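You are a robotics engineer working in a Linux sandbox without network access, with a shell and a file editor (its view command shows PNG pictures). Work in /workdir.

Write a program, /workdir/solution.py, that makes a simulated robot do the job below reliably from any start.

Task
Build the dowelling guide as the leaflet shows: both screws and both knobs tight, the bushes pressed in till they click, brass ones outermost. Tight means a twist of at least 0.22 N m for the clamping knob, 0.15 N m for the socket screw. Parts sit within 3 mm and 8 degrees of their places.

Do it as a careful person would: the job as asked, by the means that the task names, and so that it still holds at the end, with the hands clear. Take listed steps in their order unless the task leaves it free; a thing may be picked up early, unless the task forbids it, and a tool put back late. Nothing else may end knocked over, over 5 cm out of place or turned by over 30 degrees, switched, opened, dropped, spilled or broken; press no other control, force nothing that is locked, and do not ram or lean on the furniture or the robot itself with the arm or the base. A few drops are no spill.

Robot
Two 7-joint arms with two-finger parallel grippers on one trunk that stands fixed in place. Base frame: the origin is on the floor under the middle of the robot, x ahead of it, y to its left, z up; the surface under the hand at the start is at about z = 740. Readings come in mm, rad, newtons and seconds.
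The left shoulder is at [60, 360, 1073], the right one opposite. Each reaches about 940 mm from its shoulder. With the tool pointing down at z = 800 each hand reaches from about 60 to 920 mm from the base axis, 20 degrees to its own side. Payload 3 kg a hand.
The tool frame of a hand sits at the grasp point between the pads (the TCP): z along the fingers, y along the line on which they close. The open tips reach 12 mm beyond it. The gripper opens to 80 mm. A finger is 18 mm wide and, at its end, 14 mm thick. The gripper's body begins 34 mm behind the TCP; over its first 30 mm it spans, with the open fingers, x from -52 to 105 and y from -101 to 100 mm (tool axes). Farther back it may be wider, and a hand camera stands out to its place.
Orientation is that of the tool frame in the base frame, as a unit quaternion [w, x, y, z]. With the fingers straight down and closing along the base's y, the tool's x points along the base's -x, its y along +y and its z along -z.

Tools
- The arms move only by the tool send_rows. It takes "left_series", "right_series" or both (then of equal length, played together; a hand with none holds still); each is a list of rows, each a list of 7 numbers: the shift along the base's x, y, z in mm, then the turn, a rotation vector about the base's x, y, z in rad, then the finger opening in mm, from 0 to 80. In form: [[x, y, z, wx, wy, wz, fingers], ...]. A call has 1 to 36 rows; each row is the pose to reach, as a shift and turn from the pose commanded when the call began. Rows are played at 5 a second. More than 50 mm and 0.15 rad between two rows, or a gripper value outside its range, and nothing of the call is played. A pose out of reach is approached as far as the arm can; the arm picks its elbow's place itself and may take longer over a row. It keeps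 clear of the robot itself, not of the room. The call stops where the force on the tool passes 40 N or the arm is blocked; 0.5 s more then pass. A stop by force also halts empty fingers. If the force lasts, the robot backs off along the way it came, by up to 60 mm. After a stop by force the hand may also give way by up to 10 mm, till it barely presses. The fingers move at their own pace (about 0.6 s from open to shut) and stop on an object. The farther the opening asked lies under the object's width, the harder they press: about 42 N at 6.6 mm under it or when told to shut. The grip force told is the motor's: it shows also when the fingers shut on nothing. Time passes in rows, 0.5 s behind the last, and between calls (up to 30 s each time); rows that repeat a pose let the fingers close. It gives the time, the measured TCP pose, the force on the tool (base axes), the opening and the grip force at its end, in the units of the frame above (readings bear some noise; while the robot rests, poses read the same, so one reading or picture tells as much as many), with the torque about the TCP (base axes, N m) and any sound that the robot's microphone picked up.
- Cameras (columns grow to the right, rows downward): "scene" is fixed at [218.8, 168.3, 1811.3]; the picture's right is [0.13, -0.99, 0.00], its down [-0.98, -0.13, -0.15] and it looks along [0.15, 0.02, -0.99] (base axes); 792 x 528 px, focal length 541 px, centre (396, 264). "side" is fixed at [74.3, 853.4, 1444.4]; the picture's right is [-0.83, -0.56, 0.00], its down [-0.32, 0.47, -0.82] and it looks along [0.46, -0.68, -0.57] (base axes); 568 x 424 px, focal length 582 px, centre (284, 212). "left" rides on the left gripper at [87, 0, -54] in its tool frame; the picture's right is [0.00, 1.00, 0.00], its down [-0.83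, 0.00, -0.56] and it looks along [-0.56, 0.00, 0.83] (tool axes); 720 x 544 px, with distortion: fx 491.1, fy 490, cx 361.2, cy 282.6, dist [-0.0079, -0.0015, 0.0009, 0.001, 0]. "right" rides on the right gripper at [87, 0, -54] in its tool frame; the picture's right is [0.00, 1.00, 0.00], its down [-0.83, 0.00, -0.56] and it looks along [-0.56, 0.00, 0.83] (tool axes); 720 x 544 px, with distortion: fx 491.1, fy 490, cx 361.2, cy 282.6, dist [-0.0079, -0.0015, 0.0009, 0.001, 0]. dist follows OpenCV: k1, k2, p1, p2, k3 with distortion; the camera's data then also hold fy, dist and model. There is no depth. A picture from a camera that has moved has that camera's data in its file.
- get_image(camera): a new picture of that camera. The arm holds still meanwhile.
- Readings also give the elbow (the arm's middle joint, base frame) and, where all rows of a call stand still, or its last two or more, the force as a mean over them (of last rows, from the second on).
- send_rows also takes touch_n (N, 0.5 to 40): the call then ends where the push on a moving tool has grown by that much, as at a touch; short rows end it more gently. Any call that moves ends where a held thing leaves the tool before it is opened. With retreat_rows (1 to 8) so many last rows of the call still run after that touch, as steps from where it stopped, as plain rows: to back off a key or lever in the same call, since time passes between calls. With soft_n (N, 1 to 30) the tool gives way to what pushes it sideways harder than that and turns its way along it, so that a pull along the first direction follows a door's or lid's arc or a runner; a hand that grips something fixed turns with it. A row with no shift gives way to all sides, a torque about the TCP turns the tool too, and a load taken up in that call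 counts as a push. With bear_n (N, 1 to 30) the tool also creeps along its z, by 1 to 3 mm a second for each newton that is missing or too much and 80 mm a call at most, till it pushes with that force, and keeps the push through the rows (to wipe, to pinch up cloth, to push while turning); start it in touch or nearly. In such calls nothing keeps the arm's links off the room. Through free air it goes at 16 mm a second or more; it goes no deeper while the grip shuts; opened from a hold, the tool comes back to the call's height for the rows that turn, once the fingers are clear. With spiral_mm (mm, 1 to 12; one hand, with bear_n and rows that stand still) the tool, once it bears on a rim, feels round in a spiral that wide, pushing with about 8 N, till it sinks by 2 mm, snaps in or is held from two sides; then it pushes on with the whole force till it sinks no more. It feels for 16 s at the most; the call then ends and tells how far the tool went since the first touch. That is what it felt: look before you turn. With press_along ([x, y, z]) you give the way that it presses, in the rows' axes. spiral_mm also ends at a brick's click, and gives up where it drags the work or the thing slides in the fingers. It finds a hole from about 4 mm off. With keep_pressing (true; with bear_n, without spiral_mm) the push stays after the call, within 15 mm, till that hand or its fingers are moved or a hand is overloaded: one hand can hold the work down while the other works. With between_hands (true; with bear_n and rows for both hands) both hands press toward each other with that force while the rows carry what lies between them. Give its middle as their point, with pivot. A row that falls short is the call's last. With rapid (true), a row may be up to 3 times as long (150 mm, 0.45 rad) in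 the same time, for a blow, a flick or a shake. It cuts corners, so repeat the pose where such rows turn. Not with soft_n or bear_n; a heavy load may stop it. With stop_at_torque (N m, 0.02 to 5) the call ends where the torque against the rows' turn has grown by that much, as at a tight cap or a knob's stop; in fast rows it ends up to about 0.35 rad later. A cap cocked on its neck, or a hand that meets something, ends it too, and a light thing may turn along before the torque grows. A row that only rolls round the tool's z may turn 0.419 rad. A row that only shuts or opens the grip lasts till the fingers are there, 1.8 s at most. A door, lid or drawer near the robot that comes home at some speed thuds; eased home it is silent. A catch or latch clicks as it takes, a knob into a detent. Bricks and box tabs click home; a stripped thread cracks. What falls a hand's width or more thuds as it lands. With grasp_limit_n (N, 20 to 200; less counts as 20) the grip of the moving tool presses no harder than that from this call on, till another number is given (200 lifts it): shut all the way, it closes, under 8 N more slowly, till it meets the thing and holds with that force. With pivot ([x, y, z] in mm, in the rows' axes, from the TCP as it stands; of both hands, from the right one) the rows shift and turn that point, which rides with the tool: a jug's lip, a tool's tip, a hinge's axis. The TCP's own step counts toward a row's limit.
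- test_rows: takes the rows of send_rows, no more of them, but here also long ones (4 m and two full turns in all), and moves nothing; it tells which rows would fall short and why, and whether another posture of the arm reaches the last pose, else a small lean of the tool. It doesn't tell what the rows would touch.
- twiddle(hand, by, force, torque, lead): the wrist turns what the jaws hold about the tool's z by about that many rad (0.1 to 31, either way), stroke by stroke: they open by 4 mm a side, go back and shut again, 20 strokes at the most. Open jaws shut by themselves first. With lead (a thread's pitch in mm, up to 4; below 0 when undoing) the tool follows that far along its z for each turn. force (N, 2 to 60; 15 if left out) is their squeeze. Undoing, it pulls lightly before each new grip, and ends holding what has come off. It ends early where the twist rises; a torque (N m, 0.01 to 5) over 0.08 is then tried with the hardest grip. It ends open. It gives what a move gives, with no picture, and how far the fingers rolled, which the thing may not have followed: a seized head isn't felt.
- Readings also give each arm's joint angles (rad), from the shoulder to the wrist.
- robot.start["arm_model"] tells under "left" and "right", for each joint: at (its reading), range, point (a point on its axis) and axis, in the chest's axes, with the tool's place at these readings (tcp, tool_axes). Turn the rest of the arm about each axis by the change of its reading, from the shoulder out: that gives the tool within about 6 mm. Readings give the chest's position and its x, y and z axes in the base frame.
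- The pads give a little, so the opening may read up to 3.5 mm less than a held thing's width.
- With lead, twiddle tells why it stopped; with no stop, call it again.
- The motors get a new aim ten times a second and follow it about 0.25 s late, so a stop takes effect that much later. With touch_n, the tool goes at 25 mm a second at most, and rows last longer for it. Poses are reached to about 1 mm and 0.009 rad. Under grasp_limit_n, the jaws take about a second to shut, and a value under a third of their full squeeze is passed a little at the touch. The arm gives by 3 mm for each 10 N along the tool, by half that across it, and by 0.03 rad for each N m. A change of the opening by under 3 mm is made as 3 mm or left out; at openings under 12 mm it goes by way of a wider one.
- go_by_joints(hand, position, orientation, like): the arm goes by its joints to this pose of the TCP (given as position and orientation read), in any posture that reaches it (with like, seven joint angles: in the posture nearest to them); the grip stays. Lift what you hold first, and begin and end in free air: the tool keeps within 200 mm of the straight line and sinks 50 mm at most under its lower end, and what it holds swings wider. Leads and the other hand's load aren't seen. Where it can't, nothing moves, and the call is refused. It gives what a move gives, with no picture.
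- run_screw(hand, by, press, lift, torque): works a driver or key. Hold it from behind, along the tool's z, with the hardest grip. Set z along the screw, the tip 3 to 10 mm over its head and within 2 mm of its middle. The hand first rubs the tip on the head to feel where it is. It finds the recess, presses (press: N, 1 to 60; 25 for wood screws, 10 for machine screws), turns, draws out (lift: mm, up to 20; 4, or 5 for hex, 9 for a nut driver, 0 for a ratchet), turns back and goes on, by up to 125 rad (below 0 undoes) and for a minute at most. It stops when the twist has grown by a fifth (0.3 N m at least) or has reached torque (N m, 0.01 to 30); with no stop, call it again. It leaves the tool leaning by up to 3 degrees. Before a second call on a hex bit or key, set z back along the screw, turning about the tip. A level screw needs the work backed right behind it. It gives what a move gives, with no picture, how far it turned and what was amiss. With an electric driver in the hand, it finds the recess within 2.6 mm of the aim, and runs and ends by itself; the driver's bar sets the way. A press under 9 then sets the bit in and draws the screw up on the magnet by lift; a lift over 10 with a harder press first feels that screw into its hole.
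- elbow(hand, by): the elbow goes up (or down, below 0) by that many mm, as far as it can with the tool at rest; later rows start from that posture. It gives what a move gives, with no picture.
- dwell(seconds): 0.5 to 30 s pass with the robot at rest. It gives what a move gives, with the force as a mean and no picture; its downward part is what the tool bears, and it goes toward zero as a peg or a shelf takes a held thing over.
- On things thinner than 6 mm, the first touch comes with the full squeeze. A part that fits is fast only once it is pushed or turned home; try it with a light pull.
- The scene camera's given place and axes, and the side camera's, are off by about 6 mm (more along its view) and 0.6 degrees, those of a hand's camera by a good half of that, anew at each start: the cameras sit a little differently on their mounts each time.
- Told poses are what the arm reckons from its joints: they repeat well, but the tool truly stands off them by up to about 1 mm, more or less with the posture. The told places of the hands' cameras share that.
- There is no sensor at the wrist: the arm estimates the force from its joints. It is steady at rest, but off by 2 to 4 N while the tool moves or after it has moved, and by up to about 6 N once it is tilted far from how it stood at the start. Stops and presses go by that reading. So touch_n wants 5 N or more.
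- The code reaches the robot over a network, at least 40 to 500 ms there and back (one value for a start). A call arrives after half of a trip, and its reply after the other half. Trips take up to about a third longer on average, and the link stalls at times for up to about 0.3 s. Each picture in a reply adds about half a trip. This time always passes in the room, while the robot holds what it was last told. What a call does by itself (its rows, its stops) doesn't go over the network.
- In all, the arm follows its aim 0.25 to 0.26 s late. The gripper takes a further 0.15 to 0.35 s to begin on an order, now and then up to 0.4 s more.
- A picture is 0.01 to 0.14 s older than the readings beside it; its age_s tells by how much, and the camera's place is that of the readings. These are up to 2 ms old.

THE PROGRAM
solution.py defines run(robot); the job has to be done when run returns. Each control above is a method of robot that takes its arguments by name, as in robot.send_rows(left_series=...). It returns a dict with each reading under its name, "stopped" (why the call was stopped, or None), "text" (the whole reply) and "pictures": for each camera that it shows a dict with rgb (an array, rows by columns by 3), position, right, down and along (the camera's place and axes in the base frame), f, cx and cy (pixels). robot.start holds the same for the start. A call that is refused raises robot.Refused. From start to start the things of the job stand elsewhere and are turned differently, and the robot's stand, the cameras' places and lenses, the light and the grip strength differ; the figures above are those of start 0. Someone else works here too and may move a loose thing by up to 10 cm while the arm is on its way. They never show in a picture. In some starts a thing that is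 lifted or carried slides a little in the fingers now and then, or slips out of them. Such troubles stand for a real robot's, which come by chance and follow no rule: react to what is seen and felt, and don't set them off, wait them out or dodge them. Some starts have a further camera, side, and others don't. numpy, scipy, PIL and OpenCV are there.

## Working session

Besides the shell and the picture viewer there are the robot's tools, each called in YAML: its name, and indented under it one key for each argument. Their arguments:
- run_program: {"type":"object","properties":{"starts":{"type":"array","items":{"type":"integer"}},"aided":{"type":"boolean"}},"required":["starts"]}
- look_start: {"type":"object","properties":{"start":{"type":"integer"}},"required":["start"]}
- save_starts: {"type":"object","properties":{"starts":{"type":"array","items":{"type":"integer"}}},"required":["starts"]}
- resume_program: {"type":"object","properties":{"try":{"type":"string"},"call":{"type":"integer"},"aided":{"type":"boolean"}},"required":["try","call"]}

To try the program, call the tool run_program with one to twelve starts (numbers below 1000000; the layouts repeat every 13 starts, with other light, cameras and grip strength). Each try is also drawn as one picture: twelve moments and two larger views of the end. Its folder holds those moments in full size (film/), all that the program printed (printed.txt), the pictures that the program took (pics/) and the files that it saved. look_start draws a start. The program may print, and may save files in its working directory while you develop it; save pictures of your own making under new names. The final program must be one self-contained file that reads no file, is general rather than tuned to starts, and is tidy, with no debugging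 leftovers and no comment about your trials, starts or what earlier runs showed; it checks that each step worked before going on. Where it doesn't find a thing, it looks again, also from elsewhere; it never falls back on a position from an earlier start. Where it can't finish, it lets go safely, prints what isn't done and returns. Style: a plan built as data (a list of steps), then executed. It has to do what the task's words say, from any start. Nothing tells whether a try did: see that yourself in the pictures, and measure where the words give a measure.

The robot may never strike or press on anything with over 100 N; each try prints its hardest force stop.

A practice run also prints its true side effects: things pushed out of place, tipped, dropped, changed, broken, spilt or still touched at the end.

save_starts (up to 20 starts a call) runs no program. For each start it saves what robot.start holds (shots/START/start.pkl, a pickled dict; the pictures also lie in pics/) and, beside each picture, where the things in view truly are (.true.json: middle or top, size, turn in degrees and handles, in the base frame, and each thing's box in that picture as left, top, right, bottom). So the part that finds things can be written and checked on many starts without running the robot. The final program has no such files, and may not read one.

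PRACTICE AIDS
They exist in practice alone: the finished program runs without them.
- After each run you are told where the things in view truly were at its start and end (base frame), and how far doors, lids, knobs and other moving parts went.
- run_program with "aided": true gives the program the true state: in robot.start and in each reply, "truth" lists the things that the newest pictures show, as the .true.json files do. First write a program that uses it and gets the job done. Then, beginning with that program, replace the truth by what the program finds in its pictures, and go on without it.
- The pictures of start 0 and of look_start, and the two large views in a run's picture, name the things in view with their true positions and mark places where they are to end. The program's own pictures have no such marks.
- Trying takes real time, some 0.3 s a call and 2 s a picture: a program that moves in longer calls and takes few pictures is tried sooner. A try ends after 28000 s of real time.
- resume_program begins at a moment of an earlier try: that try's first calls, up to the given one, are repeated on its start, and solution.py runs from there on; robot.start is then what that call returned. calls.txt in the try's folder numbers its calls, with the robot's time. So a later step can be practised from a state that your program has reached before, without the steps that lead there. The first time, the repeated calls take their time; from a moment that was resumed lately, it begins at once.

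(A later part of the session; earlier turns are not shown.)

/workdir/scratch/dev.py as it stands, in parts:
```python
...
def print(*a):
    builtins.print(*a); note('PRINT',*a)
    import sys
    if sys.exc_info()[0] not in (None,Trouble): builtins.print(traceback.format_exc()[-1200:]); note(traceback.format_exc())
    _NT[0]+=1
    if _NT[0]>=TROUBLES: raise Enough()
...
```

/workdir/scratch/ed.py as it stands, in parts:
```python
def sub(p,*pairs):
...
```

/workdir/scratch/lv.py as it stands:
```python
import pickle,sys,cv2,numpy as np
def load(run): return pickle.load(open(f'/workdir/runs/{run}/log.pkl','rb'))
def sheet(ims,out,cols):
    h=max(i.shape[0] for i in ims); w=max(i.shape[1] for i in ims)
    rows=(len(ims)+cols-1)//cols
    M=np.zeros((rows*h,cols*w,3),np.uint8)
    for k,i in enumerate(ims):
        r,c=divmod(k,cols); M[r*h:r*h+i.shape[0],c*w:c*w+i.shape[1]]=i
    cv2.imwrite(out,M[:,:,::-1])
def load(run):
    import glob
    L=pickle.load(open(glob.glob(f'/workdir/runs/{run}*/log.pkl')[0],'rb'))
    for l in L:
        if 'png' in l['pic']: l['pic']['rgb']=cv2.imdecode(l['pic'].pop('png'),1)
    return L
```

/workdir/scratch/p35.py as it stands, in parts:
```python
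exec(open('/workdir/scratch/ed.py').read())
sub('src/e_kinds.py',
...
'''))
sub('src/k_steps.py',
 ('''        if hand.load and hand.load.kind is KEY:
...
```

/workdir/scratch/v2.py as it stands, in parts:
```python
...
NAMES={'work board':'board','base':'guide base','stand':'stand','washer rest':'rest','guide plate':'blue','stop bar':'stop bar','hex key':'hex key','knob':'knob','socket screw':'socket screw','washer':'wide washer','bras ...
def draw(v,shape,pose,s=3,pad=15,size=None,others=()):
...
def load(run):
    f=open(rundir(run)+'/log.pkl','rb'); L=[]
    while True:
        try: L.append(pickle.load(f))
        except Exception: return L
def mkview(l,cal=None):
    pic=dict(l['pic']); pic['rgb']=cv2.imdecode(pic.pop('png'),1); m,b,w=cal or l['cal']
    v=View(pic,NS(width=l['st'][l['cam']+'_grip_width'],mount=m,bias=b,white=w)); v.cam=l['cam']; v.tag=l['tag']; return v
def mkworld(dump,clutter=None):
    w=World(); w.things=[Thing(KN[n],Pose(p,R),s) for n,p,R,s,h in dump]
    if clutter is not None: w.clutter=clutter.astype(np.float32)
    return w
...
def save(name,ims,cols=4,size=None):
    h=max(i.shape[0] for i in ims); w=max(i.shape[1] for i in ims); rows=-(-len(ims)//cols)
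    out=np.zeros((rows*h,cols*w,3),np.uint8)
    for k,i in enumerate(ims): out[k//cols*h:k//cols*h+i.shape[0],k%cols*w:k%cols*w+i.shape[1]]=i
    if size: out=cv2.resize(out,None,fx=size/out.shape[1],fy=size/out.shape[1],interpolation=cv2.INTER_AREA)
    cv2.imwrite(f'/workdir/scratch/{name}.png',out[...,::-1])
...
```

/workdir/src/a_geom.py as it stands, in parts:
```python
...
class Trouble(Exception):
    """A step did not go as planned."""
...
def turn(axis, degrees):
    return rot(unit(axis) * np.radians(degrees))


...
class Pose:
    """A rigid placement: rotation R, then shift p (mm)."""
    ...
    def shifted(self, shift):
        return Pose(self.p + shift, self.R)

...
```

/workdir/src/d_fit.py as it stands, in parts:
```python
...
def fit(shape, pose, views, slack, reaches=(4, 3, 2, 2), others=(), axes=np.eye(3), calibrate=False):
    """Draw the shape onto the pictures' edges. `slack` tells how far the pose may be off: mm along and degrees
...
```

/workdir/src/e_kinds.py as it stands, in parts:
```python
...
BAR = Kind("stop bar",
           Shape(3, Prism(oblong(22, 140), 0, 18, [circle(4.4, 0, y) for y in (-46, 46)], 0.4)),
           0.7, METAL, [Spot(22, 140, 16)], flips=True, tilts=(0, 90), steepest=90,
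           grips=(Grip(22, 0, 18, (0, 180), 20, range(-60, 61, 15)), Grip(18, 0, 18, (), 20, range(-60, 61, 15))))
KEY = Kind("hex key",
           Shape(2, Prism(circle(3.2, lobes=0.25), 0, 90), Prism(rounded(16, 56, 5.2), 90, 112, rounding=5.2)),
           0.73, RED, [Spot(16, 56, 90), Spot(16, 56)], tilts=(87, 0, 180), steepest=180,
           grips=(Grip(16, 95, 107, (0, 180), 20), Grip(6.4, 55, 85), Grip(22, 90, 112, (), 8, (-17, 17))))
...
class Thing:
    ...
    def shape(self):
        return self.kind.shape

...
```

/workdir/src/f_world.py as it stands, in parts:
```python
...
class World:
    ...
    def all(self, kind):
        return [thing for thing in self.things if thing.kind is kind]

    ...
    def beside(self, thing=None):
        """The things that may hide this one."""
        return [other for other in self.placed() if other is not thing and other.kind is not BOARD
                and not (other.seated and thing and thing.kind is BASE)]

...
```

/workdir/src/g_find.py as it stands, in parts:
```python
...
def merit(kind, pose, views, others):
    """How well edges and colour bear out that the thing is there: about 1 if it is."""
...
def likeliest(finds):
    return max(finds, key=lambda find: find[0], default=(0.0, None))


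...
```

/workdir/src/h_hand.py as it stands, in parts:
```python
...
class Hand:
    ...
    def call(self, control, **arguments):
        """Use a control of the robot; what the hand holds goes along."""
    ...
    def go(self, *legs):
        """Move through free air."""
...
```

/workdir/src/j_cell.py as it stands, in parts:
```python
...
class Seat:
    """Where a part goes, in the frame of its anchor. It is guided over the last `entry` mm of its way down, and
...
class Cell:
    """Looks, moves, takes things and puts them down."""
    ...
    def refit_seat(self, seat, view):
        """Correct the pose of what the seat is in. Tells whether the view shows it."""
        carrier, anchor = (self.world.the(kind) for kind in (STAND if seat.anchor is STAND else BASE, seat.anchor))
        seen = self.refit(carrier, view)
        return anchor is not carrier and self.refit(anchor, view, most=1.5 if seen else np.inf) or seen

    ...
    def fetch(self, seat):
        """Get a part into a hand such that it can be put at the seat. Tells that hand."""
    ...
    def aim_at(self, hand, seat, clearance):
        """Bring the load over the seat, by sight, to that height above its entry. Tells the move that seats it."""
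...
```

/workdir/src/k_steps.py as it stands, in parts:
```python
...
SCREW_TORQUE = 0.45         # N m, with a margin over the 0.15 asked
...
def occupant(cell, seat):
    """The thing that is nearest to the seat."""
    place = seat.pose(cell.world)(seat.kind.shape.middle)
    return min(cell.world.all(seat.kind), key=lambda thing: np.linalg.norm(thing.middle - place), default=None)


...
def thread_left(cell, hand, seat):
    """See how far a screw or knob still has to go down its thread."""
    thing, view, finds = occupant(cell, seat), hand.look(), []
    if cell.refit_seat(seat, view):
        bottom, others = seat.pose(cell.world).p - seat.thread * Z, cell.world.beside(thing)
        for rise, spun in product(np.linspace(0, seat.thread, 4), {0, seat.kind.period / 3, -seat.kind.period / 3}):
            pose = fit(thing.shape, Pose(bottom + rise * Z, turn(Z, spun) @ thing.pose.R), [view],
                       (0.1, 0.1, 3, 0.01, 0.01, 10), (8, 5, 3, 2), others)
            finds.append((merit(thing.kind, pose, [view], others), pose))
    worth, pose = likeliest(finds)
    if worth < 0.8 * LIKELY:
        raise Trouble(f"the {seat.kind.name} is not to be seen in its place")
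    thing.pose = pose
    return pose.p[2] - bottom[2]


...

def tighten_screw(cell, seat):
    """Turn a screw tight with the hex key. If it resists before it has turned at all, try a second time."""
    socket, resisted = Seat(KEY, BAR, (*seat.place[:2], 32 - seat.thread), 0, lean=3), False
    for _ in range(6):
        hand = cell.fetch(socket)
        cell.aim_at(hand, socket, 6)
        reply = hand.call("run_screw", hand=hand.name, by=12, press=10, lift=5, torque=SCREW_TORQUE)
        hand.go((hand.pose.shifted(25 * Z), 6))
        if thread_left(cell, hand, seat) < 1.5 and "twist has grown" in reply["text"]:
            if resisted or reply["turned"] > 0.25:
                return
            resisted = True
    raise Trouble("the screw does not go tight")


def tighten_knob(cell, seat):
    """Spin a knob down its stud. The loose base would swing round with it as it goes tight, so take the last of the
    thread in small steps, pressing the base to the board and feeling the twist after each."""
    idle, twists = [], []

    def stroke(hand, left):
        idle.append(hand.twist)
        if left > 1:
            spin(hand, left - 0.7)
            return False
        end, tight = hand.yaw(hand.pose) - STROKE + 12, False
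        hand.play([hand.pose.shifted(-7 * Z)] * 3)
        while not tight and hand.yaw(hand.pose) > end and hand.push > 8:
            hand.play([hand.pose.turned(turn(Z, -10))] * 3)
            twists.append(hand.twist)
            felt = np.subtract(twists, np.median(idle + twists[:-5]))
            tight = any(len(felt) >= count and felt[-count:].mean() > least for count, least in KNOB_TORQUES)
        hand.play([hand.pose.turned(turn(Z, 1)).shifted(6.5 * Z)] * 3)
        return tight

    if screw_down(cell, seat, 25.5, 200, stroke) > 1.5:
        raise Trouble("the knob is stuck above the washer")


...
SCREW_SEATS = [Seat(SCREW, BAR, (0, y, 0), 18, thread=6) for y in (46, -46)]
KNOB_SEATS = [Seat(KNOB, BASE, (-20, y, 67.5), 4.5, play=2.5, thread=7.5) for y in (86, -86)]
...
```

```bash
cd /workdir && cat > scratch/y1.py <<'EOF'
exec(open('/workdir/scratch/v2.py').read())
import sys
run=sys.argv[1]
L=load(run)
ims=[]
for i,l in enumerate(L):
    if l['tag']!='thread_left': continue
    if len(sys.argv)>2 and str(i) not in sys.argv[2:]: continue
    v=mkview(l); w=mkworld(l['world']); st=pickle.load(open('/workdir/shots/0/start.pkl','rb'))
    cell=Cell(NS(start=st)); cell.world=w
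    tcp=np.array(l['st'][l['cam']+'_position'])
    seats=[s for s in SCREW_SEATS+KNOB_SEATS if w.all(s.anchor) and w.all(s.kind)]
    seats=[s for s in seats if np.linalg.norm(occupant(cell,s).pose.p[:2]-s.pose(w).p[:2])<5]
    seat=min(seats,key=lambda s:np.linalg.norm(s.pose(w).p[:2]-tcp[:2]))
    thing=occupant(cell,seat); cell.refit_seat(seat,v)
    bottom,others=seat.pose(w).p-seat.thread*Z,w.beside(thing)
    out=[]
    for sl in (0.1,0.3,0.5):
        finds=[]
        for rise, spun in product(np.linspace(0, seat.thread, 4), {0, seat.kind.period / 3, -seat.kind.period / 3}):
            pose = fit(thing.shape, Pose(bottom + rise * Z, turn(Z, spun) @ thing.pose.R), [v],(sl, sl, 3, 0.01, 0.01, 10), (8, 5, 3, 2), others)
            finds.append((merit(thing.kind, pose, [v], others), pose))
        worth,pose=likeliest(finds)
        t=Thing(thing.kind,pose)
        free=fit(thing.shape,pose,[v],(3,3,0.01,0.01,0.01,5),(6,4,3,2),others)
        T=[x for x in l['truth'] or [] if NAMES[t.kind.name] in x['name']]
        e=t.middle-min(T,key=lambda x:np.linalg.norm(x['centre']-t.middle))['centre'] if T else np.zeros(3)
        out.append(f"{worth:.2f}/{merit(thing.kind,free,[v],others):.2f} h{pose.p[2]-bottom[2]:5.2f} ez{e[2]:5.2f}")
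        if sl==0.1: ims+=[draw(v,thing.shape,pose,size=420,others=others),draw(v,thing.shape,free,size=420,others=others)]
    print(run,i,seat.kind.name[:6],' | '.join(out))
if len(sys.argv)>2: save('o',ims,2)
EOF
timeout 500 python3 scratch/y1.py 037_start113 107; timeout 500 python3 scratch/y1.py 037_start113 | head -14
```

```text
037_start113 107 knob 0.48/0.84 h 6.92 ez-0.09 | 0.87/0.90 h 7.27 ez 0.27 | 0.91/0.90 h 7.44 ez 0.44
037_start113 44 socket 1.02/1.02 h 5.25 ez-0.75 | 1.02/1.02 h 5.26 ez-0.75 | 1.02/1.03 h 5.26 ez-0.75
037_start113 45 socket 1.04/1.11 h 0.10 ez 0.10 | 1.11/1.11 h 0.11 ez 0.11 | 1.11/1.11 h 0.13 ez 0.13
037_start113 57 socket 1.11/1.11 h 6.06 ez 0.06 | 1.11/1.10 h 6.02 ez 0.02 | 1.11/1.11 h 6.00 ez-0.00
037_start113 58 socket 0.98/1.08 h-0.57 ez-0.57 | 1.09/1.09 h-0.46 ez-0.47 | 1.10/1.10 h-0.28 ez-0.29
037_start113 63 socket 1.19/1.21 h 0.61 ez 0.60 | 1.22/1.21 h 0.56 ez 0.56 | 1.22/1.21 h 0.84 ez 0.84
037_start113 66 socket 1.15/1.16 h 1.17 ez 1.16 | 1.16/1.17 h 1.11 ez 1.11 | 1.16/1.16 h 1.11 ez 1.11
037_start113 100 knob 0.78/0.90 h 6.65 ez-0.36 | 0.92/0.92 h 6.96 ez-0.05 | 0.96/0.95 h 7.28 ez 0.27
037_start113 101 knob 0.85/0.87 h-0.37 ez-0.38 | 0.91/0.90 h-0.12 ez-0.13 | 0.93/0.93 h 0.14 ez 0.13
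037_start113 107 knob 0.48/0.84 h 6.92 ez-0.09 | 0.87/0.90 h 7.27 ez 0.27 | 0.91/0.90 h 7.44 ez 0.44
037_start113 124 knob 0.46/0.83 h 7.05 ez 0.05 | 0.85/0.87 h 7.32 ez 0.32 | 0.88/0.88 h 7.46 ez 0.46
037_start113 141 knob 0.47/0.83 h 6.95 ez-0.05 | 0.84/0.86 h 7.25 ez 0.25 | 0.87/0.87 h 7.41 ez 0.40
037_start113 158 knob 0.48/0.86 h 7.04 ez 0.04 | 0.88/0.90 h 7.35 ez 0.35 | 0.92/0.92 h 7.53 ez 0.53
037_start113 175 knob 0.47/0.82 h 7.10 ez 0.10 | 0.85/0.87 h 7.43 ez 0.43 | 0.88/0.88 h 7.60 ez 0.60
037_start113 192 knob 0.48/0.82 h 7.13 ez 0.13 | 0.85/0.87 h 7.48 ez 0.48 | 0.88/0.89 h 7.68 ez 0.67
```

View /workdir/scratch/o.png

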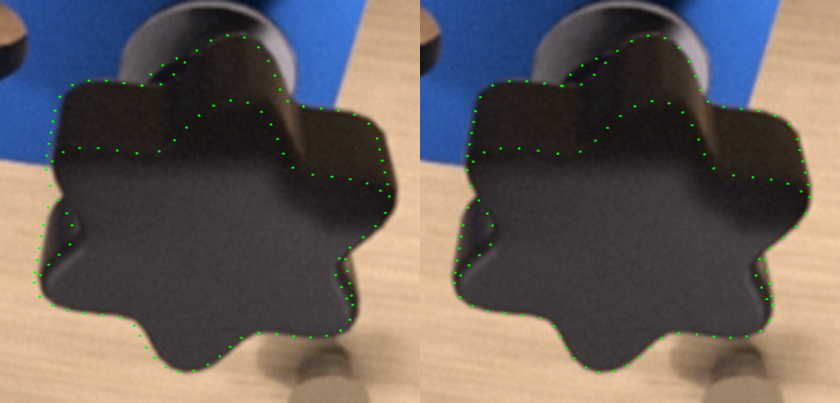

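```bash
cd /workdir && sed -i 's/for sl in (0.1,0.3,0.5)/for sl in (0.1,0.2,0.3,0.5)/' scratch/y1.py && (for r in 037_start110 037_start111 037_start112 037_start114 033_start86 033_start87 033_start89; do timeout 250 python3 scratch/y1.py $r; done > scratch/y1a.txt 2>&1 &  for r in 037_start113 037_start115 037_start116 037_start117 033_start90 033_start91 033_start93 033_start94; do timeout 250 python3 scratch/y1.py $r; done > scratch/y1b.txt 2>&1; wait); cat scratch/y1a.txt scratch/y1b.txt | python3 -c "
import sys,re,numpy as np
D={}
for l in sys.stdin:
    m=re.findall(r'([0-9.]+)/([0-9.]+) h *(-?[0-9.]+) ez *(-?[0-9.]+)',l)
    if len(m)==4: D.setdefault(l.split()[2],[]).append(np.array(m,float))
    else: print(l[:150].rstrip())
np.set_printoptions(precision=2,suppress=True)
for k,a in D.items():
    a=np.array(a); print(k,len(a))
    for j in range(4): print(' ',j,'worth',np.sort(a[:,j,0])[:9],'free',np.sort(a[:,j,1])[:3],'ez mean %.2f sd %.2f'%(a[:,j,3].mean(),a[:,j,3].std()),np.sort(a[:,j,3])[[0,1,2,-3,-2,-1]])
"
```

```text
socket 96
  0 worth [0.79 0.81 0.87 0.88 0.88 0.91 0.92 0.96 0.97] free [0.98 1.01 1.01] ez mean -0.11 sd 0.41 [-0.95 -0.78 -0.75  0.7   0.75  1.16]
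  1 worth [0.98 1.   1.   1.   1.01 1.01 1.02 1.02 1.03] free [0.99 1.   1.  ] ez mean -0.09 sd 0.41 [-0.92 -0.87 -0.75  0.65  0.72  1.07]
  2 worth [0.99 1.   1.01 1.01 1.02 1.02 1.02 1.04 1.04] free [0.99 1.   1.  ] ez mean -0.05 sd 0.41 [-0.88 -0.81 -0.75  0.8   0.87  1.11]
  3 worth [1.   1.   1.   1.01 1.01 1.02 1.02 1.04 1.05] free [1. 1. 1.] ez mean 0.04 sd 0.42 [-0.75 -0.71 -0.7   0.95  1.11  1.26]
knob 68
  0 worth [0.46 0.47 0.47 0.47 0.47 0.48 0.48 0.48 0.59] free [0.69 0.73 0.8 ] ez mean -0.15 sd 0.51 [-3.21 -1.13 -0.92  0.49  0.61  0.75]
  1 worth [0.58 0.72 0.73 0.73 0.74 0.75 0.76 0.76 0.77] free [0.69 0.73 0.81] ez mean -0.08 sd 0.53 [-3.32 -1.01 -0.9   0.55  0.6   0.8 ]
  2 worth [0.58 0.73 0.83 0.84 0.84 0.85 0.85 0.85 0.85] free [0.69 0.74 0.81] ez mean 0.03 sd 0.53 [-3.34 -0.85 -0.71  0.62  0.62  0.86]
  3 worth [0.71 0.75 0.85 0.86 0.86 0.87 0.87 0.87 0.87] free [0.73 0.74 0.85] ez mean 0.24 sd 0.48 [-2.75 -0.55 -0.31  0.76  0.83  0.95]
```

```bash
cd /workdir && grep -h -E "ez-[23]|knob 0\.[0-9]+/0\.[67]" scratch/y1a.txt scratch/y1b.txt
```

```text
037_start117 113 knob 0.73/0.73 h-0.31 ez-0.31 | 0.73/0.73 h-0.23 ez-0.24 | 0.73/0.74 h-0.15 ez-0.16 | 0.75/0.74 h 0.18 ez 0.17
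033_start94 188 knob 0.59/0.69 h-3.21 ez-3.21 | 0.58/0.69 h-3.32 ez-3.32 | 0.58/0.69 h-3.33 ez-3.34 | 0.71/0.73 h-2.75 ez-2.75
```

```bash
cd /workdir && timeout 200 python3 scratch/y1.py 033_start94 188; n=$(grep -n "pic 188 " runs/033_start94/trace.txt | cut -d: -f1); sed -n "$((n-6)),$((n+12))p" runs/033_start94/trace.txt | cut -c1-200
```

```text
033_start94 188 knob 0.59/0.69 h-3.21 ez-3.21 | 0.58/0.69 h-3.32 ez-3.32 | 0.58/0.69 h-3.33 ez-3.34 | 0.71/0.73 h-2.75 ez-2.75
   #858 1553.6 send r 3  p[460.7, 30.8, 837.5] F[2.0, 5.9, 10.9] T0.29 w36.6 
   #859 1554.8 send r 3  p[461.2, 29.4, 837.3] F[4.2, 0.8, 10.5] T0.45 w36.6 
   #860 1556.0 send r 3  p[460.8, 28.0, 837.3] F[4.4, -0.3, 10.0] T0.83 w36.6 
   #861 1557.2 send r 3  p[458.8, 27.7, 837.3] F[1.4, 1.1, -0.7] T-0.13 w36.6 
   #862 1558.2 send r 1  p[457.6, 27.7, 837.3] F[-1.2, 1.3, -1.0] T0.14 w49.5 
   #863 1559.8 send r 5  p[457.7, 28.2, 883.1] F[-0.6, -0.4, -2.7] T0.04 w49.5 
   #864 pic 188 right thread_left
refit False base [480.5 113.3 788. ] yaw -1.3 tilt 0.0 err[-11.5   6.3  -0. ] yaw -100.0 tilt 0 moved [0. 0. 0.] [0.35, 0.43] cpu 0.3
thread_left RAISED [0.35, 0.43]
PRINT tighten a knob: the knob is not to be seen in its place
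   #866 1564.0 send r 14  p[439.6, -469.8, 1039.1] F[-1.0, 0.0, -0.7] T0.14 w49.5 
   #867 1567.8 send l 15  p[440.6, 470.0, 1040.1] F[0.1, -0.8, -0.6] T-0.01 w30.3 
   #868 pic 189 right photograph
   #869 1569.2 send l 3  p[440.9, 469.9, 1040.0] F[-1.3, -0.4, -0.4] T0.01 w30.3 
   #870 pic 190 right photograph
   #871 1571.3 send l 7  p[440.7, 469.7, 1040.0] F[-1.0, -0.3, -1.0] T0.02 w30.3 
   #872 pic 191 right photograph
   #873 1572.7 send l 3  p[440.9, 469.7, 1040.0] F[-0.6, 0.0, -0.1] T0.04 w30.3 
   #874 pic 192 right photograph
```

View /workdir/scratch/o.png

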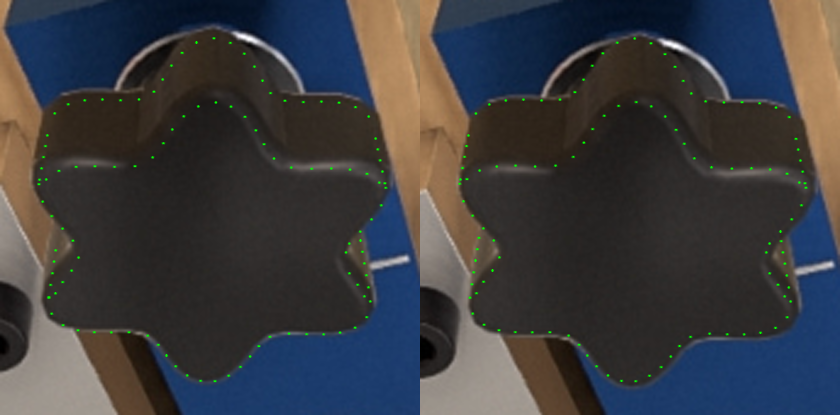

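```bash
cd /workdir && cp -r src scratch/src_037 && python3 - <<'EOF'
exec(open('/workdir/scratch/ed.py').read())
sub('src/k_steps.py',
 ("(0.1, 0.1, 3, 0.01, 0.01, 10)","(0.3, 0.3, 3, 0.01, 0.01, 10)"),
 (('def tighten_screw','def tighten_knob'),'''def tighten_screw(cell, seat):
    """Turn a screw with the hex key till it resists, and see that its head is down."""
    socket = Seat(KEY, BAR, (*seat.place[:2], 32 - seat.thread), 0, lean=3)
    for _ in range(4):
        hand = cell.fetch(socket)
        cell.aim_at(hand, socket, 6)
        reply = hand.call("run_screw", hand=hand.name, by=12, press=10, lift=5, torque=SCREW_TORQUE)
        hand.go((hand.pose.shifted(25 * Z), 6))
        if thread_left(cell, hand, seat) < 1.8 and "twist has grown" in reply["text"]:
            return
    raise Trouble("the screw does not go tight")


'''))
EOF
cat src/i_grasp.py; cat scratch/u9.py; scratch/g.sh 037_start114 21 21 'xxx' 50 190
```

```text
# ---------------------------------------------------------------- choosing how to hold things

# The gripper's body, its camera and the wrist, as boxes in the tool frame.
BODY = np.array([((-25, -101, -46), (25, 101, PALM)), ((-32, -103, -110), (32, 103, -46)),
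                 ((-53, -18, -86), (-28, 18, -44)), ((30, -17, -72), (106, 17, -41)),
                 ((-52, -52, -250), (52, 52, -110))], float)
# From roomy to tight: a cost, the jaws' play, the margins round the fingers and round the body.
ROOMS = ((0, 12, 4, 8), (3, 8, 2.5, 6), (7, 5, 1.5, 5), (20, 5, 1.5, 1))


def finger_boxes(width, opening):
    """The room that the fingers pass through between that width and that opening."""
    return np.array([np.sort([(-half, side * width / 2, rear), (half, side * (opening / 2 + thickness), front)], axis=0)
                     for side in (1, -1)
                     for half, thickness, rear, front in ((9, 14, -8, TIP), (9.7, 19, -20, -8), (10.5, 26, PALM, -20))])


def box_skins(boxes, spacing):
    """Points on the boxes' sides and front faces."""
    skins = []
    for low, high in boxes:
        ticks = (np.linspace(a, b, 2 + int((b - a) / step)) for a, b, step in zip(low, high, spacing))
        points = lattice(*ticks).reshape(-1, 3)
        skins.append(points[(points[:, :2] == low[:2]).any(1) | (points == high).any(1)])
    return np.vstack(skins)


def box_distance(points, boxes):
    beyond = np.maximum(boxes[:, None, 0] - points, points - boxes[:, None, 1])
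    return float(np.linalg.norm(np.maximum(beyond, 0), axis=2).min())


BODY_SKIN = box_skins(BODY, (10, 10, 22))


@cache
def finger_skin(width, opening):
    return box_skins(finger_boxes(width, opening), (3.1, 3.1, 6.5))


def has_room(relief, R, places, width, opening, margin, body_margin, sparse=1):
    """For each of the TCP's places: whether the fingers and the gripper's body stay clear of the relief."""
    fingers, body = (places[..., None, :] + skin[::sparse] @ R.T for skin in (finger_skin(width, opening), BODY_SKIN))
    return (relief.gap(fingers, margin) > 0.6) & (relief.gap(body, body_margin) > 0.7 * body_margin)


def roomiest(relief, tool, width, extra=0):
    """How far the fingers can open round a thing of that width, and a cost for how tight that is."""
    for cost, play, *margins in ROOMS:
        if has_room(relief, tool.R, tool.p, width, width + play + extra, *margins):
            return cost, width + play + extra
    return np.inf, None


@dataclass(frozen=True, eq=False)
class Holds:
    """The ways to take a grip from one direction: the tool's rotation and its places, in the frame of the grip, whose
    x is the line on which the jaws close. Each place has a cost, and a way by which the fingers had better sink."""
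    grip: Grip
    frames: list
    R: np.ndarray
    places: np.ndarray
    costs: np.ndarray
    sinks: np.ndarray


@cache
def holds(kind):
    found = []
    for grip in kind.grips:
        middle = (grip.low + grip.high) / 2 * Z
        turns = [turn(Z, side) for side in grip.sides] or [turn(Y, 90), turn(Y, -90)]
        frames = [Pose(middle + slide * Y, R) for slide in sorted(grip.slides, key=abs) for R in turns]
        height = grip.high - grip.low if grip.sides else grip.span
        patch = lattice([0], np.linspace(-0.5, 0.5, 9) * grip.span, np.linspace(-0.5, 0.5, 21) * height).reshape(-1, 3)
        for swivel in np.arange(0, 360, 7.5):
            R = turn(X, swivel) @ np.column_stack([Y, X, -Z])
            touch, skin = patch @ R, frames[0].inv()(kind.shape.skin[::3]) @ R
            wide = skin[np.abs(skin[:, 1]) > grip.width / 2 + 1]
            options = []
            for u, depth in lattice(np.arange(-12.5, 13, 2.5), np.arange(1.3, 25)).reshape(-1, 2):
                v = TIP - depth - touch[:, 2].min()
                x, z = touch[:, 0] + u, touch[:, 2] + v
                on = (np.abs(x) <= 9) & (z >= PAD) & (z <= TIP)
                free = v + min(wide[np.abs(wide[:, 0] + u) < 10.8, 2].min(initial=99) - TIP - 1.5,
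                               skin[np.abs(skin[:, 0] + u) < 30, 2].min() - PALM - 4)
                if on.mean() >= 0.14 and free >= 0:
                    bite, spare = TIP - z[on].mean(), skin[:, 2].max() + v - TIP
                    cost = (8 * (1 - on.mean()) + 0.4 * abs(x[on].mean()) + 0.1 * abs(u) + 0.8 * max(0, 3 - spare)
                            + 1.5 * max(0, 5 - bite) + 4 * max(0, 3 - bite) + 25 * (bite < 1.5 and not grip.thin)
                            + 0.1 * abs(bite - 8))
                    options.append((-R @ (u, 0, v), cost, np.clip(5 - bite, 0, free)))
            if options:
                options.sort(key=lambda option: option[1])
                found.append(Holds(grip, frames, R, *map(np.array, zip(*options))))
    return found


@dataclass
class Move:
    """A hand's pose for taking or putting a thing, its opening there, and a cost for how awkward that is.
    `held` is the tool's pose in the thing's frame while the fingers are shut on it, `width` apart.
    In taking, they go `sink` mm further if the ground lets them."""
    cost: float = np.inf
    hand: Hand = None
    tool: Pose = None
    held: Pose = None
    opening: float = None
    width: float = None
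    sink: float = 0.0


def droop(frame):
    """A cost for holding a long thing off its middle. Held by its very end, it may turn out of the fingers."""
    return 0.1 * abs(frame.p[1]) + 60 * (abs(frame.p[1]) > 50)


def cheapest(moves):
    return min(moves, key=lambda move: move.cost, default=Move())


def picking(relief, hands, thing, wanted, onward, shunned, bound):
    """The best way to take a thing with a wanted tool rotation (in the thing's frame) at a cost under the bound.
    onward(hand, tool in the thing's frame, width) is the cost of going on from there."""
    options, best, known, least = [], Move(bound), {}, 0
    for group in holds(thing.kind):
        for frame in group.frames:
            local = frame.R @ group.R
            if not wanted(local) or (thing.pose.R @ local)[2, 2] > -0.5:
                continue
            for skew in (0, -8, 8, -16, 16):
                tool = Pose(thing.pose(frame.p), thing.pose.R @ local @ turn(X, skew))
                lean, failures = 180 - tool.tilt, sum(angle(tool.R[:, 1], y) < 20 for y in shunned)
                cost = 0.15 * lean + 0.35 * abs(skew) + droop(frame) + 6 * failures
                options += [(cost + hand.effort(tool), hand, group, frame, tool, skew) for hand in hands if lean < 48]
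    for cost, hand, group, frame, tool, skew in sorted(options, key=lambda option: option[0] + option[2].costs[0]):
        if cost + group.costs[0] + least >= best.cost:
            break
        width, extra = group.grip.width, abs(skew) // 2
        places = tool.p + group.places @ group.R @ tool.R.T
        for k in np.flatnonzero(has_room(relief, tool.R, places, width, width + 5 + extra, 1.5, 1, sparse=7)):
            if cost + group.costs[k] + least >= best.cost:
                break
            key, place = (hand, group, k, frame.p[1], skew * group.grip.thin), Pose(places[k], tool.R)
            if cost + group.costs[k] + known.get(key, least) < best.cost:
                tightness, opening = roomiest(relief, place, width, extra)
                held = thing.pose.inv() @ place if group.grip.thin else frame @ Pose(group.places[k], group.R)
                if tightness < np.inf and key not in known:
                    known[key] = onward(hand, held, width)
                if (total := cost + group.costs[k] + tightness + known.get(key, 0)) < best.cost:
                    best, least = Move(total, hand, place, held, opening, width, group.sinks[k]), min(known.values())
    return best


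def putting(relief, hand, goals, held, width, most_lean):
    """The best of the goals for a thing in whose frame the tool stands at `held`."""
    tools = [(0.3 * (180 - tool.tilt) + hand.effort(tool), tool) for tool in (goal @ held for goal in goals)
             if 180 - tool.tilt <= most_lean]
    best = Move()
    for cost, tool in sorted(tools, key=lambda entry: entry[0]):
        if cost < best.cost:
            tightness, opening = roomiest(relief, tool, width)
            best = cheapest([best, Move(cost + tightness, hand, tool, held, opening, width)])
    return best


def hands_apart(given, given_width, taken, taken_width):
    """Whether two hands, at these poses, can come to a thing and leave it without touching each other."""
    fingers, boxes = finger_skin(taken_width, taken_width + 10), finger_boxes(given_width, given_width + 10)
    if box_distance((given.inv() @ taken)(fingers[::9]), boxes) < 2:
        return False
    for come, leave in ((0, 0), (15, 0), (0, 15), (40, 0), (0, 40), (80, 0), (0, 80)):
        local = backed(given, leave).inv() @ backed(taken, come)
        if (box_distance(local(fingers), boxes) < 2 or box_distance(local(fingers[::3]), BODY) < 6
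                or box_distance(local(BODY_SKIN), np.vstack([boxes, BODY])) < 8):
            return False
    return True


@cache
def meeting(giver, taker, relative, _barred):
    """A cost and the giver's pose for passing a thing on. `relative` is the taker's rotation vector in the giver's
    frame; the answer holds as long as the same poses are barred."""
    place, relative, options = (440, 0, 975), rot(relative), [(np.inf, None)]
    spread = np.radians(angle(Z, relative @ Z) / 2)
    for swivel in (0, -18, 18, -32, 32):
        across, down = turn(Z, swivel) @ Y * np.sin(spread) * giver.side, -Z * np.cos(spread)
        start = swing(Z, down - across)
        for pose in (Pose(place, start @ turn(Z, roll)) for roll in range(0, 360, 10)):
            if angle(pose.R @ relative @ Z, down + across) < 12 and (effort := giver.effort(pose)) < np.inf:
                options.append((0.1 * abs(swivel) + effort + taker.effort(pose @ Pose(R=relative)), pose))
    return min(options, key=lambda option: option[0])


def passing(giver, given, width, takes):
    """The first of the other hand's takes that can be done, with its pose in the air."""
    for take in takes:
        if angle(given.axis, take.held.axis) > 72:
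            relative, barred = given.inv() @ take.held, (*giver.barred, *take.hand.barred)
            cost, air = meeting(giver, take.hand, tuple(rotvec(relative.R).round(2)), barred)
            if air and hands_apart(given, width, take.held, take.width):
                return replace(take, cost=take.cost + cost, tool=air @ relative)
    return Move()


def straight_takes(relief, hand, kind, goals):
    """The ways for a hand to hold a thing along its axis such that it can put it at one of the goals."""
    takes = []
    for group in holds(kind):
        if abs(group.R[2, 2]) > 0.999 and group.grip.sides:
            for place, cost in zip(group.places, group.costs):
                tool, width = Pose(place, group.R), group.grip.width
                if abs(place[1]) < 1 and putting(relief, hand, goals, group.frames[0] @ tool, width, 2).tool:
                    takes += [Move(cost + droop(frame), hand, None, frame @ tool, width + 10, width)
                              for frame in group.frames[::1 if kind.period else 2]]
    return sorted(takes, key=lambda take: take.cost)


def tip_presses(hands, spot):
    """Costs, hands and poses in which the lowest part of the shut finger tips is at the spot."""
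    presses, leans = [], [np.eye(3)] + [turn(turn(Z, way) @ X, lean) for lean in (12, 26) for way in range(0, 360, 45)]
    for R in (upright(yaw) @ lean for yaw in range(0, 360, 15) for lean in leans):
        ticks = [[-half * np.sign(rise)] if abs(rise) > 0.02 else [0, -0.6 * half, 0.6 * half]
                 for rise, half in zip(R[2], (8, 13))]
        for x, y in lattice(*ticks).reshape(-1, 2):
            tool = Pose(spot - R @ (x, y, TIP), R)
            cost = 0.3 * (180 - tool.tilt) + 0.3 * np.hypot(x, y)
            presses += [(cost + hand.effort(tool), hand, tool) for hand in hands]
    return [press for press in presses if press[0] < np.inf]


def drags(fixed, relief, hands, thing):
    """Ways to slide a thing along with the finger tips on its top: a cost, the hand, its first pose and the shift.
    The thing keeps off the fixed relief, the hand off the whole one."""
    skin, steps = thing.pose(thing.shape.skin), np.arange(0, 101, 4)
    tops = skin[skin[:, 2] > skin[:, 2].max() - 0.8]

    def tightness(tool, shifts=0):
        return next((cost for cost, _, *margins in ROOMS
                     if has_room(relief, tool.R, tool.p + shifts, 0, 0, *margins, sparse=2).all()), np.inf)

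    @cache
    def presses(*spot):
        found = [(cost + tightness(tool), cost, hand, tool) for cost, hand, tool in tip_presses(hands, spot)]
        return sorted((press for press in found if press[0] < np.inf), key=lambda press: press[0])[:150]

    for way in (turn(Z, yaw) @ X for yaw in range(0, 360, 10)):
        gaps = np.array([np.percentile(skin[::5, 2] - fixed.at(skin[::5] + step * way, 1), 1) for step in steps])
        free = steps[np.logical_and.accumulate((gaps > min(gaps[:2].max(), 0) - 1.5) & (gaps < max(gaps[0], 0) + 2))]
        spot = np.round(tops[tops @ way > (tops @ way).max() - 24].mean(0))
        for length in (length for length in (free.max(initial=0), 0.55 * free.max(initial=0)) if length > 12):
            best, shifts = (np.inf,), np.linspace(0, length, 12)[:, None] * way
            for least, cost, hand, tool in presses(*spot):
                if least < best[0] and (cost := cost + tightness(tool, shifts)) < best[0]:
                    best = cost, hand, tool
            if best[1:]:
                yield best[0] + 0.05 * length, *best[1:], length * way
exec(open('/workdir/scratch/v2.py').read())
def _mv(m): return f"cost {m.cost:5.1f} {m.hand.name:5s} lean {180-m.tool.tilt:.0f} yaw {m.hand.yaw(m.tool):.0f} held{m.held.p.round(1)} psi {180-m.held.tilt:.0f} w {m.width} o {m.opening}" if m.tool else 'NONE'
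cell=mkcell(sys.argv[1],int(sys.argv[2])); w=cell.world; seat=PLAN[int(sys.argv[2])][2]
for th in w.loose(seat.kind):
    print(say(th),_mv(cell.plan_pick(th,seat)))
    if p:=cell.plan_drag(th):
        was=th.pose; h,tool,sh=p; th.pose=th.pose.shifted(sh); print('     drag',h.name,tool.p.round(),f'lean {180-tool.tilt:.0f} yaw {h.yaw(tool):.0f}',sh.round(),_mv(cell.plan_pick(th,seat))); th.pose=was
    else: print('no drag')
h=w.relief().heights[350:620,340:470]; im=cv2.applyColorMap(np.clip((h-740)*4,0,255).astype(np.uint8),cv2.COLORMAP_TURBO)[::-1,::-1]; cv2.imwrite('scratch/o.png',cv2.resize(im,None,fx=3,fy=3,interpolation=0))
STEP 21 press a brass bush in call 918 t 1748.8 real 2647
plan_pick NONE  cpu 1.4
inspect True brass bush [681.1  62.6 748.8] yaw 176.4 tilt 89.0 err[-0.9  0.6 -0.2] yaw -3.0 tilt 90 moved [ 0.1 -0.3 -0.2] [0.41, 0.47, 0.41, 0.88, 0.88, 0.55] cpu 1.1
plan_pick NONE  cpu 1.5
plan_drag left [681.  67. 771.] lean 0 shift [  0. 100.   0.]  cpu 10.8
plan_pick NONE  cpu 1.2
inspect True brass bush [681.8 162.  748.7] yaw 177.6 tilt 89.6 err[-1.2 -0.  -0.3] yaw -3.0 tilt 90 moved [ 0.9 -0.4  0.2] [0.96]
plan_pick NONE  cpu 1.2
plan_drag left [682. 167. 770.] lean 0 shift [  0. 100.   0.]  cpu 9.7
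   #991 1896.7 l 28 t25 p[683.0, 226.4, 770.9] F[0.1, 0.8, -2.1] T-0.03 w10.1 ['stopped in row 19 (left hand): the force on the tool passed its limit at 40 N (the readings are from after the
plan_pick NONE  cpu 1.3
inspect True brass bush [682.1 217.8 748.8] yaw 176.5 tilt 89.2 err[-0.9 -0.2 -0.2] yaw -4.0 tilt 90 moved [ 1.1  0.3 -1. ] [0.92]
plan_pick NONE  cpu 1.3
plan_drag left [682. 223. 770.] lean 0 shift [  -0. -100.    0.]  cpu 6.7
plan_pick NONE  cpu 1.5
inspect True brass bush [682.2 118.5 748.9] yaw 146.8 tilt 89.0 err[-0.8  0.5 -0.1] yaw -4.0 tilt 90 moved [ 0.2 -0.6  0.7] [0.44, 0.51, 0.43, 0.89, 0.88, 0.89] cpu 1.1
plan_pick NONE  cpu 1.5
plan_drag left [682. 123. 771.] lean 0 shift [  0. 100.   0.]  cpu 10.8
plan_pick NONE  cpu 1.3
inspect True brass bush [682.9 211.9 748.7] yaw 176.5 tilt 89.6 err[-1.1 -0.1 -0.3] yaw -4.0 tilt 90 moved [ 1.1  0.1 -0.6] [0.94]
plan_pick NONE  cpu 1.2
plan_drag left [683. 217. 770.] lean 0 shift [  -0. -100.    0.]  cpu 9.8
   #1153 2189.3 l 28 t25 p[684.7, 195.9, 770.9] F[1.6, 0.8, -0.7] T0.05 w10.1 ['stopped in row 9 (left hand): the force on the tool passed its limit at 40 N (the readings are from after the 
plan_pick NONE  cpu 1.3
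inspect True brass bush [683.7 191.4 749.5] yaw 177.8 tilt 89.6 err[-0.3  0.4  0.5] yaw -3.0 tilt 90 moved [ 1.3 -0.1  0.8] [0.94]
plan_pick NONE  cpu 1.3
plan_drag left [684. 196. 771.] lean 0 shift [ 0. 55.  0.]  cpu 2.5
PRINT press a brass bush in: the brass bush does not keep still
plan_pick cost 114.6 left p[682.3 229.2 760.1] lean 12 yaw 85 held[ 3.1 11.8 -1. ] psi 83 w 14 o 23  cpu 1.7
inspect True brass bush [685.1 239.3 748.5] yaw 177.3 tilt 89.6 err[-0.9  0.3 -0.5] yaw -3.0 tilt 90 moved [ 0.5 -0.3  0.9] [0.91]
plan_pick cost 113.0 left p[683.2 226.9 759.1] lean 7 yaw 87 held[ 2.8 10.3 -2.5] psi 90 w 14 o 23  cpu 2.2
plan_drag left [685. 244. 770.] lean 0 shift [  -0. -100.    0.]  cpu 7.3
   #1294 2414.9 l 28 t25 p[686.2, 212.9, 770.5] F[0.3, 1.4, 0.5] T-0.04 w10.1 ['stopped in row 12 (left hand): the force on the tool passed its limit at 40 N (the readings are from after the
inspect True brass bush [685.7 209.9 748.8] yaw 13.6 tilt 89.9 err[-0.3 -0.1 -0.2] yaw -2.0 tilt 90 moved [ 1.  -0.2  0.1] [0.97]
plan_pick cost 113.5 left p[683.7 196.5 760.2] lean 10 yaw 87 held[ 3.  11.1 -3.6] psi 83 w 14 o 23  cpu 2.7
inspect True brass bush [685.7 209.9 748.9] yaw 178.7 tilt 90.0 err[-0.3 -0.1 -0.1] yaw -2.0 tilt 90 moved [ 0. -0.  0.] [0.96]
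plan_pick cost 113.5 left p[683.8 196.5 760.2] lean 10 yaw 87 held[ 3.  11.1 -3.6] psi 83 w 14 o 23  cpu 2.5
plan_drag left [686. 215. 770.] lean 0 shift [  -0. -100.    0.]  cpu 12.6
plan_pick NONE  cpu 1.5
inspect True brass bush [687.1 111.4 749.2] yaw 179.2 tilt 89.8 err[-0.9  0.4  0.2] yaw -1.0 tilt 90 moved [ 0.3 -0.5  1. ] [0.94]
plan_pick cost 111.3 right p[685.4  99.  759.8] lean 8 yaw 89 held[ 0.  10.7 -2.5] psi 90 w 14 o 23  cpu 2.3
refit_load brass bush [686.8 111.5 797.6] yaw -179.5 tilt 89.3 err[-0.2 -0.5 -0.4] yaw 1.0 tilt 89 grasp [-12.3   0.6   8.9] rot 88.7  [0.77, 0.83, 0.59, 0.61, 0.4]
plan_put NONE
refit_load brass bush [441.4  15.1 977.4] yaw 173.2 tilt 42.7 err[-0.6  0.1 -0.6] yaw 62.0 tilt 45 grasp [-12.5   0.5   8.6] rot 86.5  [0.9]
refit_load brass bush [441.1  15.4 977.4] yaw 173.2 tilt 42.7 err[-0.9  0.4 -0.6] yaw 61.0 tilt 45 grasp [ 0.2  0.4 14.1] rot 0.2  [0.81]
hand_over cost 9.5 left p[443.6  24.4 987.7] lean 43 yaw 86 held[ 0.  0. 24.] psi 0 w 19.8 o 29.8  [0.9, 0.81]
plan_put cost 0.4 left p[512.6  72.7 825. ] lean 0 yaw -92 held[-0.3 -0.1 24. ] psi 0 w 19 o 31
plan_put cost 0.4 left p[512.6  72.7 825. ] lean 0 yaw -92 held[-0.3 -0.1 24. ] psi 0 w 19 o 31
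refit_load brass bush [513.3  72.7 861.2] yaw -1.8 tilt 2.2 err[ 0.3 -1.3 -0.8] yaw -112.0 tilt 2 grasp [ 0.3  0.5 15. ] rot 2.4  [0.81]
refit_load brass bush [513.2  72.9 825.3] yaw -1.1 tilt 0.0 err[ 0.2 -1.1 -0.7] yaw -112.0 tilt 1 grasp [ 0.2  0.6 15. ] rot 2.5  [0.92]
```

```bash
cd /workdir && timeout 300 python3 scratch/u9.py 037_start114 21 && cp scratch/o.png scratch/o1.png; n=$(awk '/^STEP 21/{f=1} f&&/pic .* inspect/{print $3; exit}' runs/037_start114/trace.txt); echo $n; python3 scratch/sh.py 037_start114:$n 037_start114:$((n+1)); python3 -c "
import cv2,numpy as np
a=cv2.imread('scratch/o1.png'); b=cv2.imread('scratch/o.png'); a=cv2.resize(a,None,fx=b.shape[0]/a.shape[0],fy=b.shape[0]/a.shape[0],interpolation=0); cv2.imwrite('scratch/o.png',np.hstack([a[:b.shape[0]],b[:a.shape[0]]]))"
```

```text
brass bush    [680.9  62.9 749.1] yaw 175.7 tilt 89.3  NONE
     drag left [681.  68. 771.] lean 0 yaw -45 [  0. 100.   0.] NONE
196Traceback (most recent call last):
  File "/workdir/scratch/sh.py", line 12, in <module>
    n,pose=min(c,key=lambda c:np.linalg.norm(c[1].p-v.tool.p))
           ~~~^^^^^^^^^^^^^^^^^^^^^^^^^^^^^^^^^^^^^^^^^^^^^^^^
ValueError: min() iterable argument is empty
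```

View /workdir/scratch/o.png

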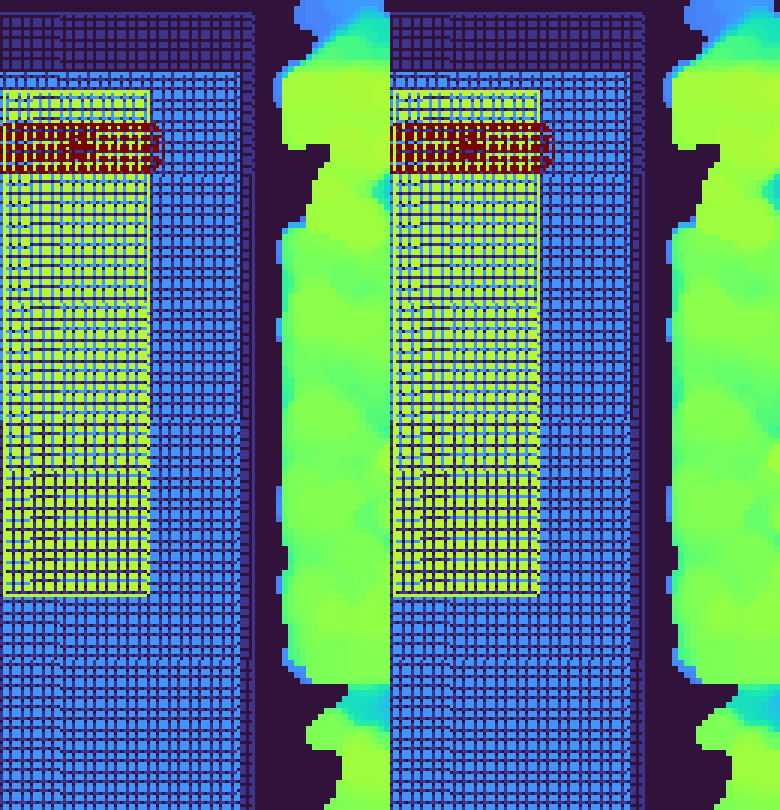

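```bash
cd /workdir && cat > scratch/y2.py <<'EOF'
exec(open('/workdir/scratch/v2.py').read())
L=load(sys.argv[1]); save('o',[mkview(L[int(k)]).rgb for k in sys.argv[2:]],2)
EOF
timeout 100 python3 scratch/y2.py 037_start114 196 197; sed -n 1,75p src/f_world.py
```

```text
# ---------------------------------------------------------------- the work place

SCAN_FOCAL = 420.0  # px, of the pictures as redrawn for stereo


class Relief:
    """The height of everything on the table, in cells of 1 mm."""
    CORNER, SIZE = np.array([60, -620]), (860, 1240)

    def __init__(self, heights=None):
        self.heights = np.full(self.SIZE, TABLE, np.float32) if heights is None else heights.copy()
        self.swollen = {0: self.heights}

    @classmethod
    def cells(cls, points):
        return tuple(np.clip(points[..., k] - cls.CORNER[k] + 0.5, 0, cls.SIZE[k] - 1).astype(np.intp) for k in (0, 1))

    @classmethod
    def ground_plan(cls, step=1):
        return lattice(np.arange(0, cls.SIZE[0], step), np.arange(0, cls.SIZE[1], step)) + cls.CORNER.astype(float)

    def add(self, points):
        np.maximum.at(self.heights, self.cells(points), points[:, 2].astype(np.float32))

    def at(self, points, margin=1):
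        """The greatest height within the margin of each point."""
        if margin not in self.swollen:
            self.swollen[margin] = cv2.dilate(self.heights, disc(margin))
        return self.swollen[margin][self.cells(points)]

    def gap(self, points, margin):
        return (points[..., 2] - self.at(points, margin)).min(-1)


def disc(radius):
    offsets = np.arange(-int(radius + 0.5), int(radius + 0.5) + 1)
    return (np.linalg.norm(lattice(offsets, offsets), axis=2) <= radius + 0.5).astype(np.uint8)


def stereo(a, b):
    """Points on the surfaces that two views, side by side, both show."""
    right = unit(b.pose.p - a.pose.p)
    if right @ a.pose.R[:, 0] < 0:
        return stereo(b, a)
    down = unit(np.cross(a.pose.axis, right))
    pixels = lattice(np.arange(a.width), np.arange(a.width))[..., ::-1]
    rays = (pixels - a.width / 2) / SCAN_FOCAL @ (right, down) + np.cross(right, down)
    least, span, textures, seen = 24, 96, [], []
    for view in (a, b):
        points = view.pose.p + 400 * rays
        level = np.log(view.colours(view.project(points)) + 12)
        level = np.pad(level - cv2.GaussianBlur(level, (0, 0), 6), ((0, 0), (least + span, 0), (0, 0)))
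        textures.append(np.clip(128 + 400 * level, 0, 255).astype(np.uint8))
        seen.append(view.sees(points, 2))
    matcher = cv2.StereoSGBM_create(least, span, 5, P1=600, P2=2400, disp12MaxDiff=1, uniquenessRatio=12,
                                    speckleWindowSize=120, speckleRange=1, mode=cv2.STEREO_SGBM_MODE_SGBM_3WAY)
    parallax = matcher.compute(*textures)[:, least + span:] / 16
    column = np.round(pixels[..., 0] - parallax).astype(int)
    good = (parallax > least + 1) & seen[0] & (column >= 0) & seen[1][pixels[..., 1], np.clip(column, 0, a.width - 1)]
    return a.pose.p + rays[good] * (SCAN_FOCAL * np.linalg.norm(b.pose.p - a.pose.p) / parallax[good, None])


def consensus(clouds):
    """The heights on which most of the clouds of points agree, specks left out."""
    layers = np.full((len(clouds), Relief.SIZE[0] // 2, Relief.SIZE[1] // 2), np.nan, np.float32)
    for layer, points in zip(layers, clouds):
        points = points[(points[:, 2] > TABLE - 12) & (points[:, 2] < TABLE + 330)]
        np.fmax.at(layer, tuple(cell // 2 for cell in Relief.cells(points)), points[:, 2].astype(np.float32))
    middle = np.maximum(np.isfinite(layers).sum(0) - 1, 0) // 2
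    heights = np.nan_to_num(np.take_along_axis(np.sort(layers, 0), middle[None], 0)[0], nan=TABLE)
    return cv2.morphologyEx(cv2.medianBlur(heights, 3), cv2.MORPH_OPEN, disc(2)).repeat(2, 0).repeat(2, 1)
```

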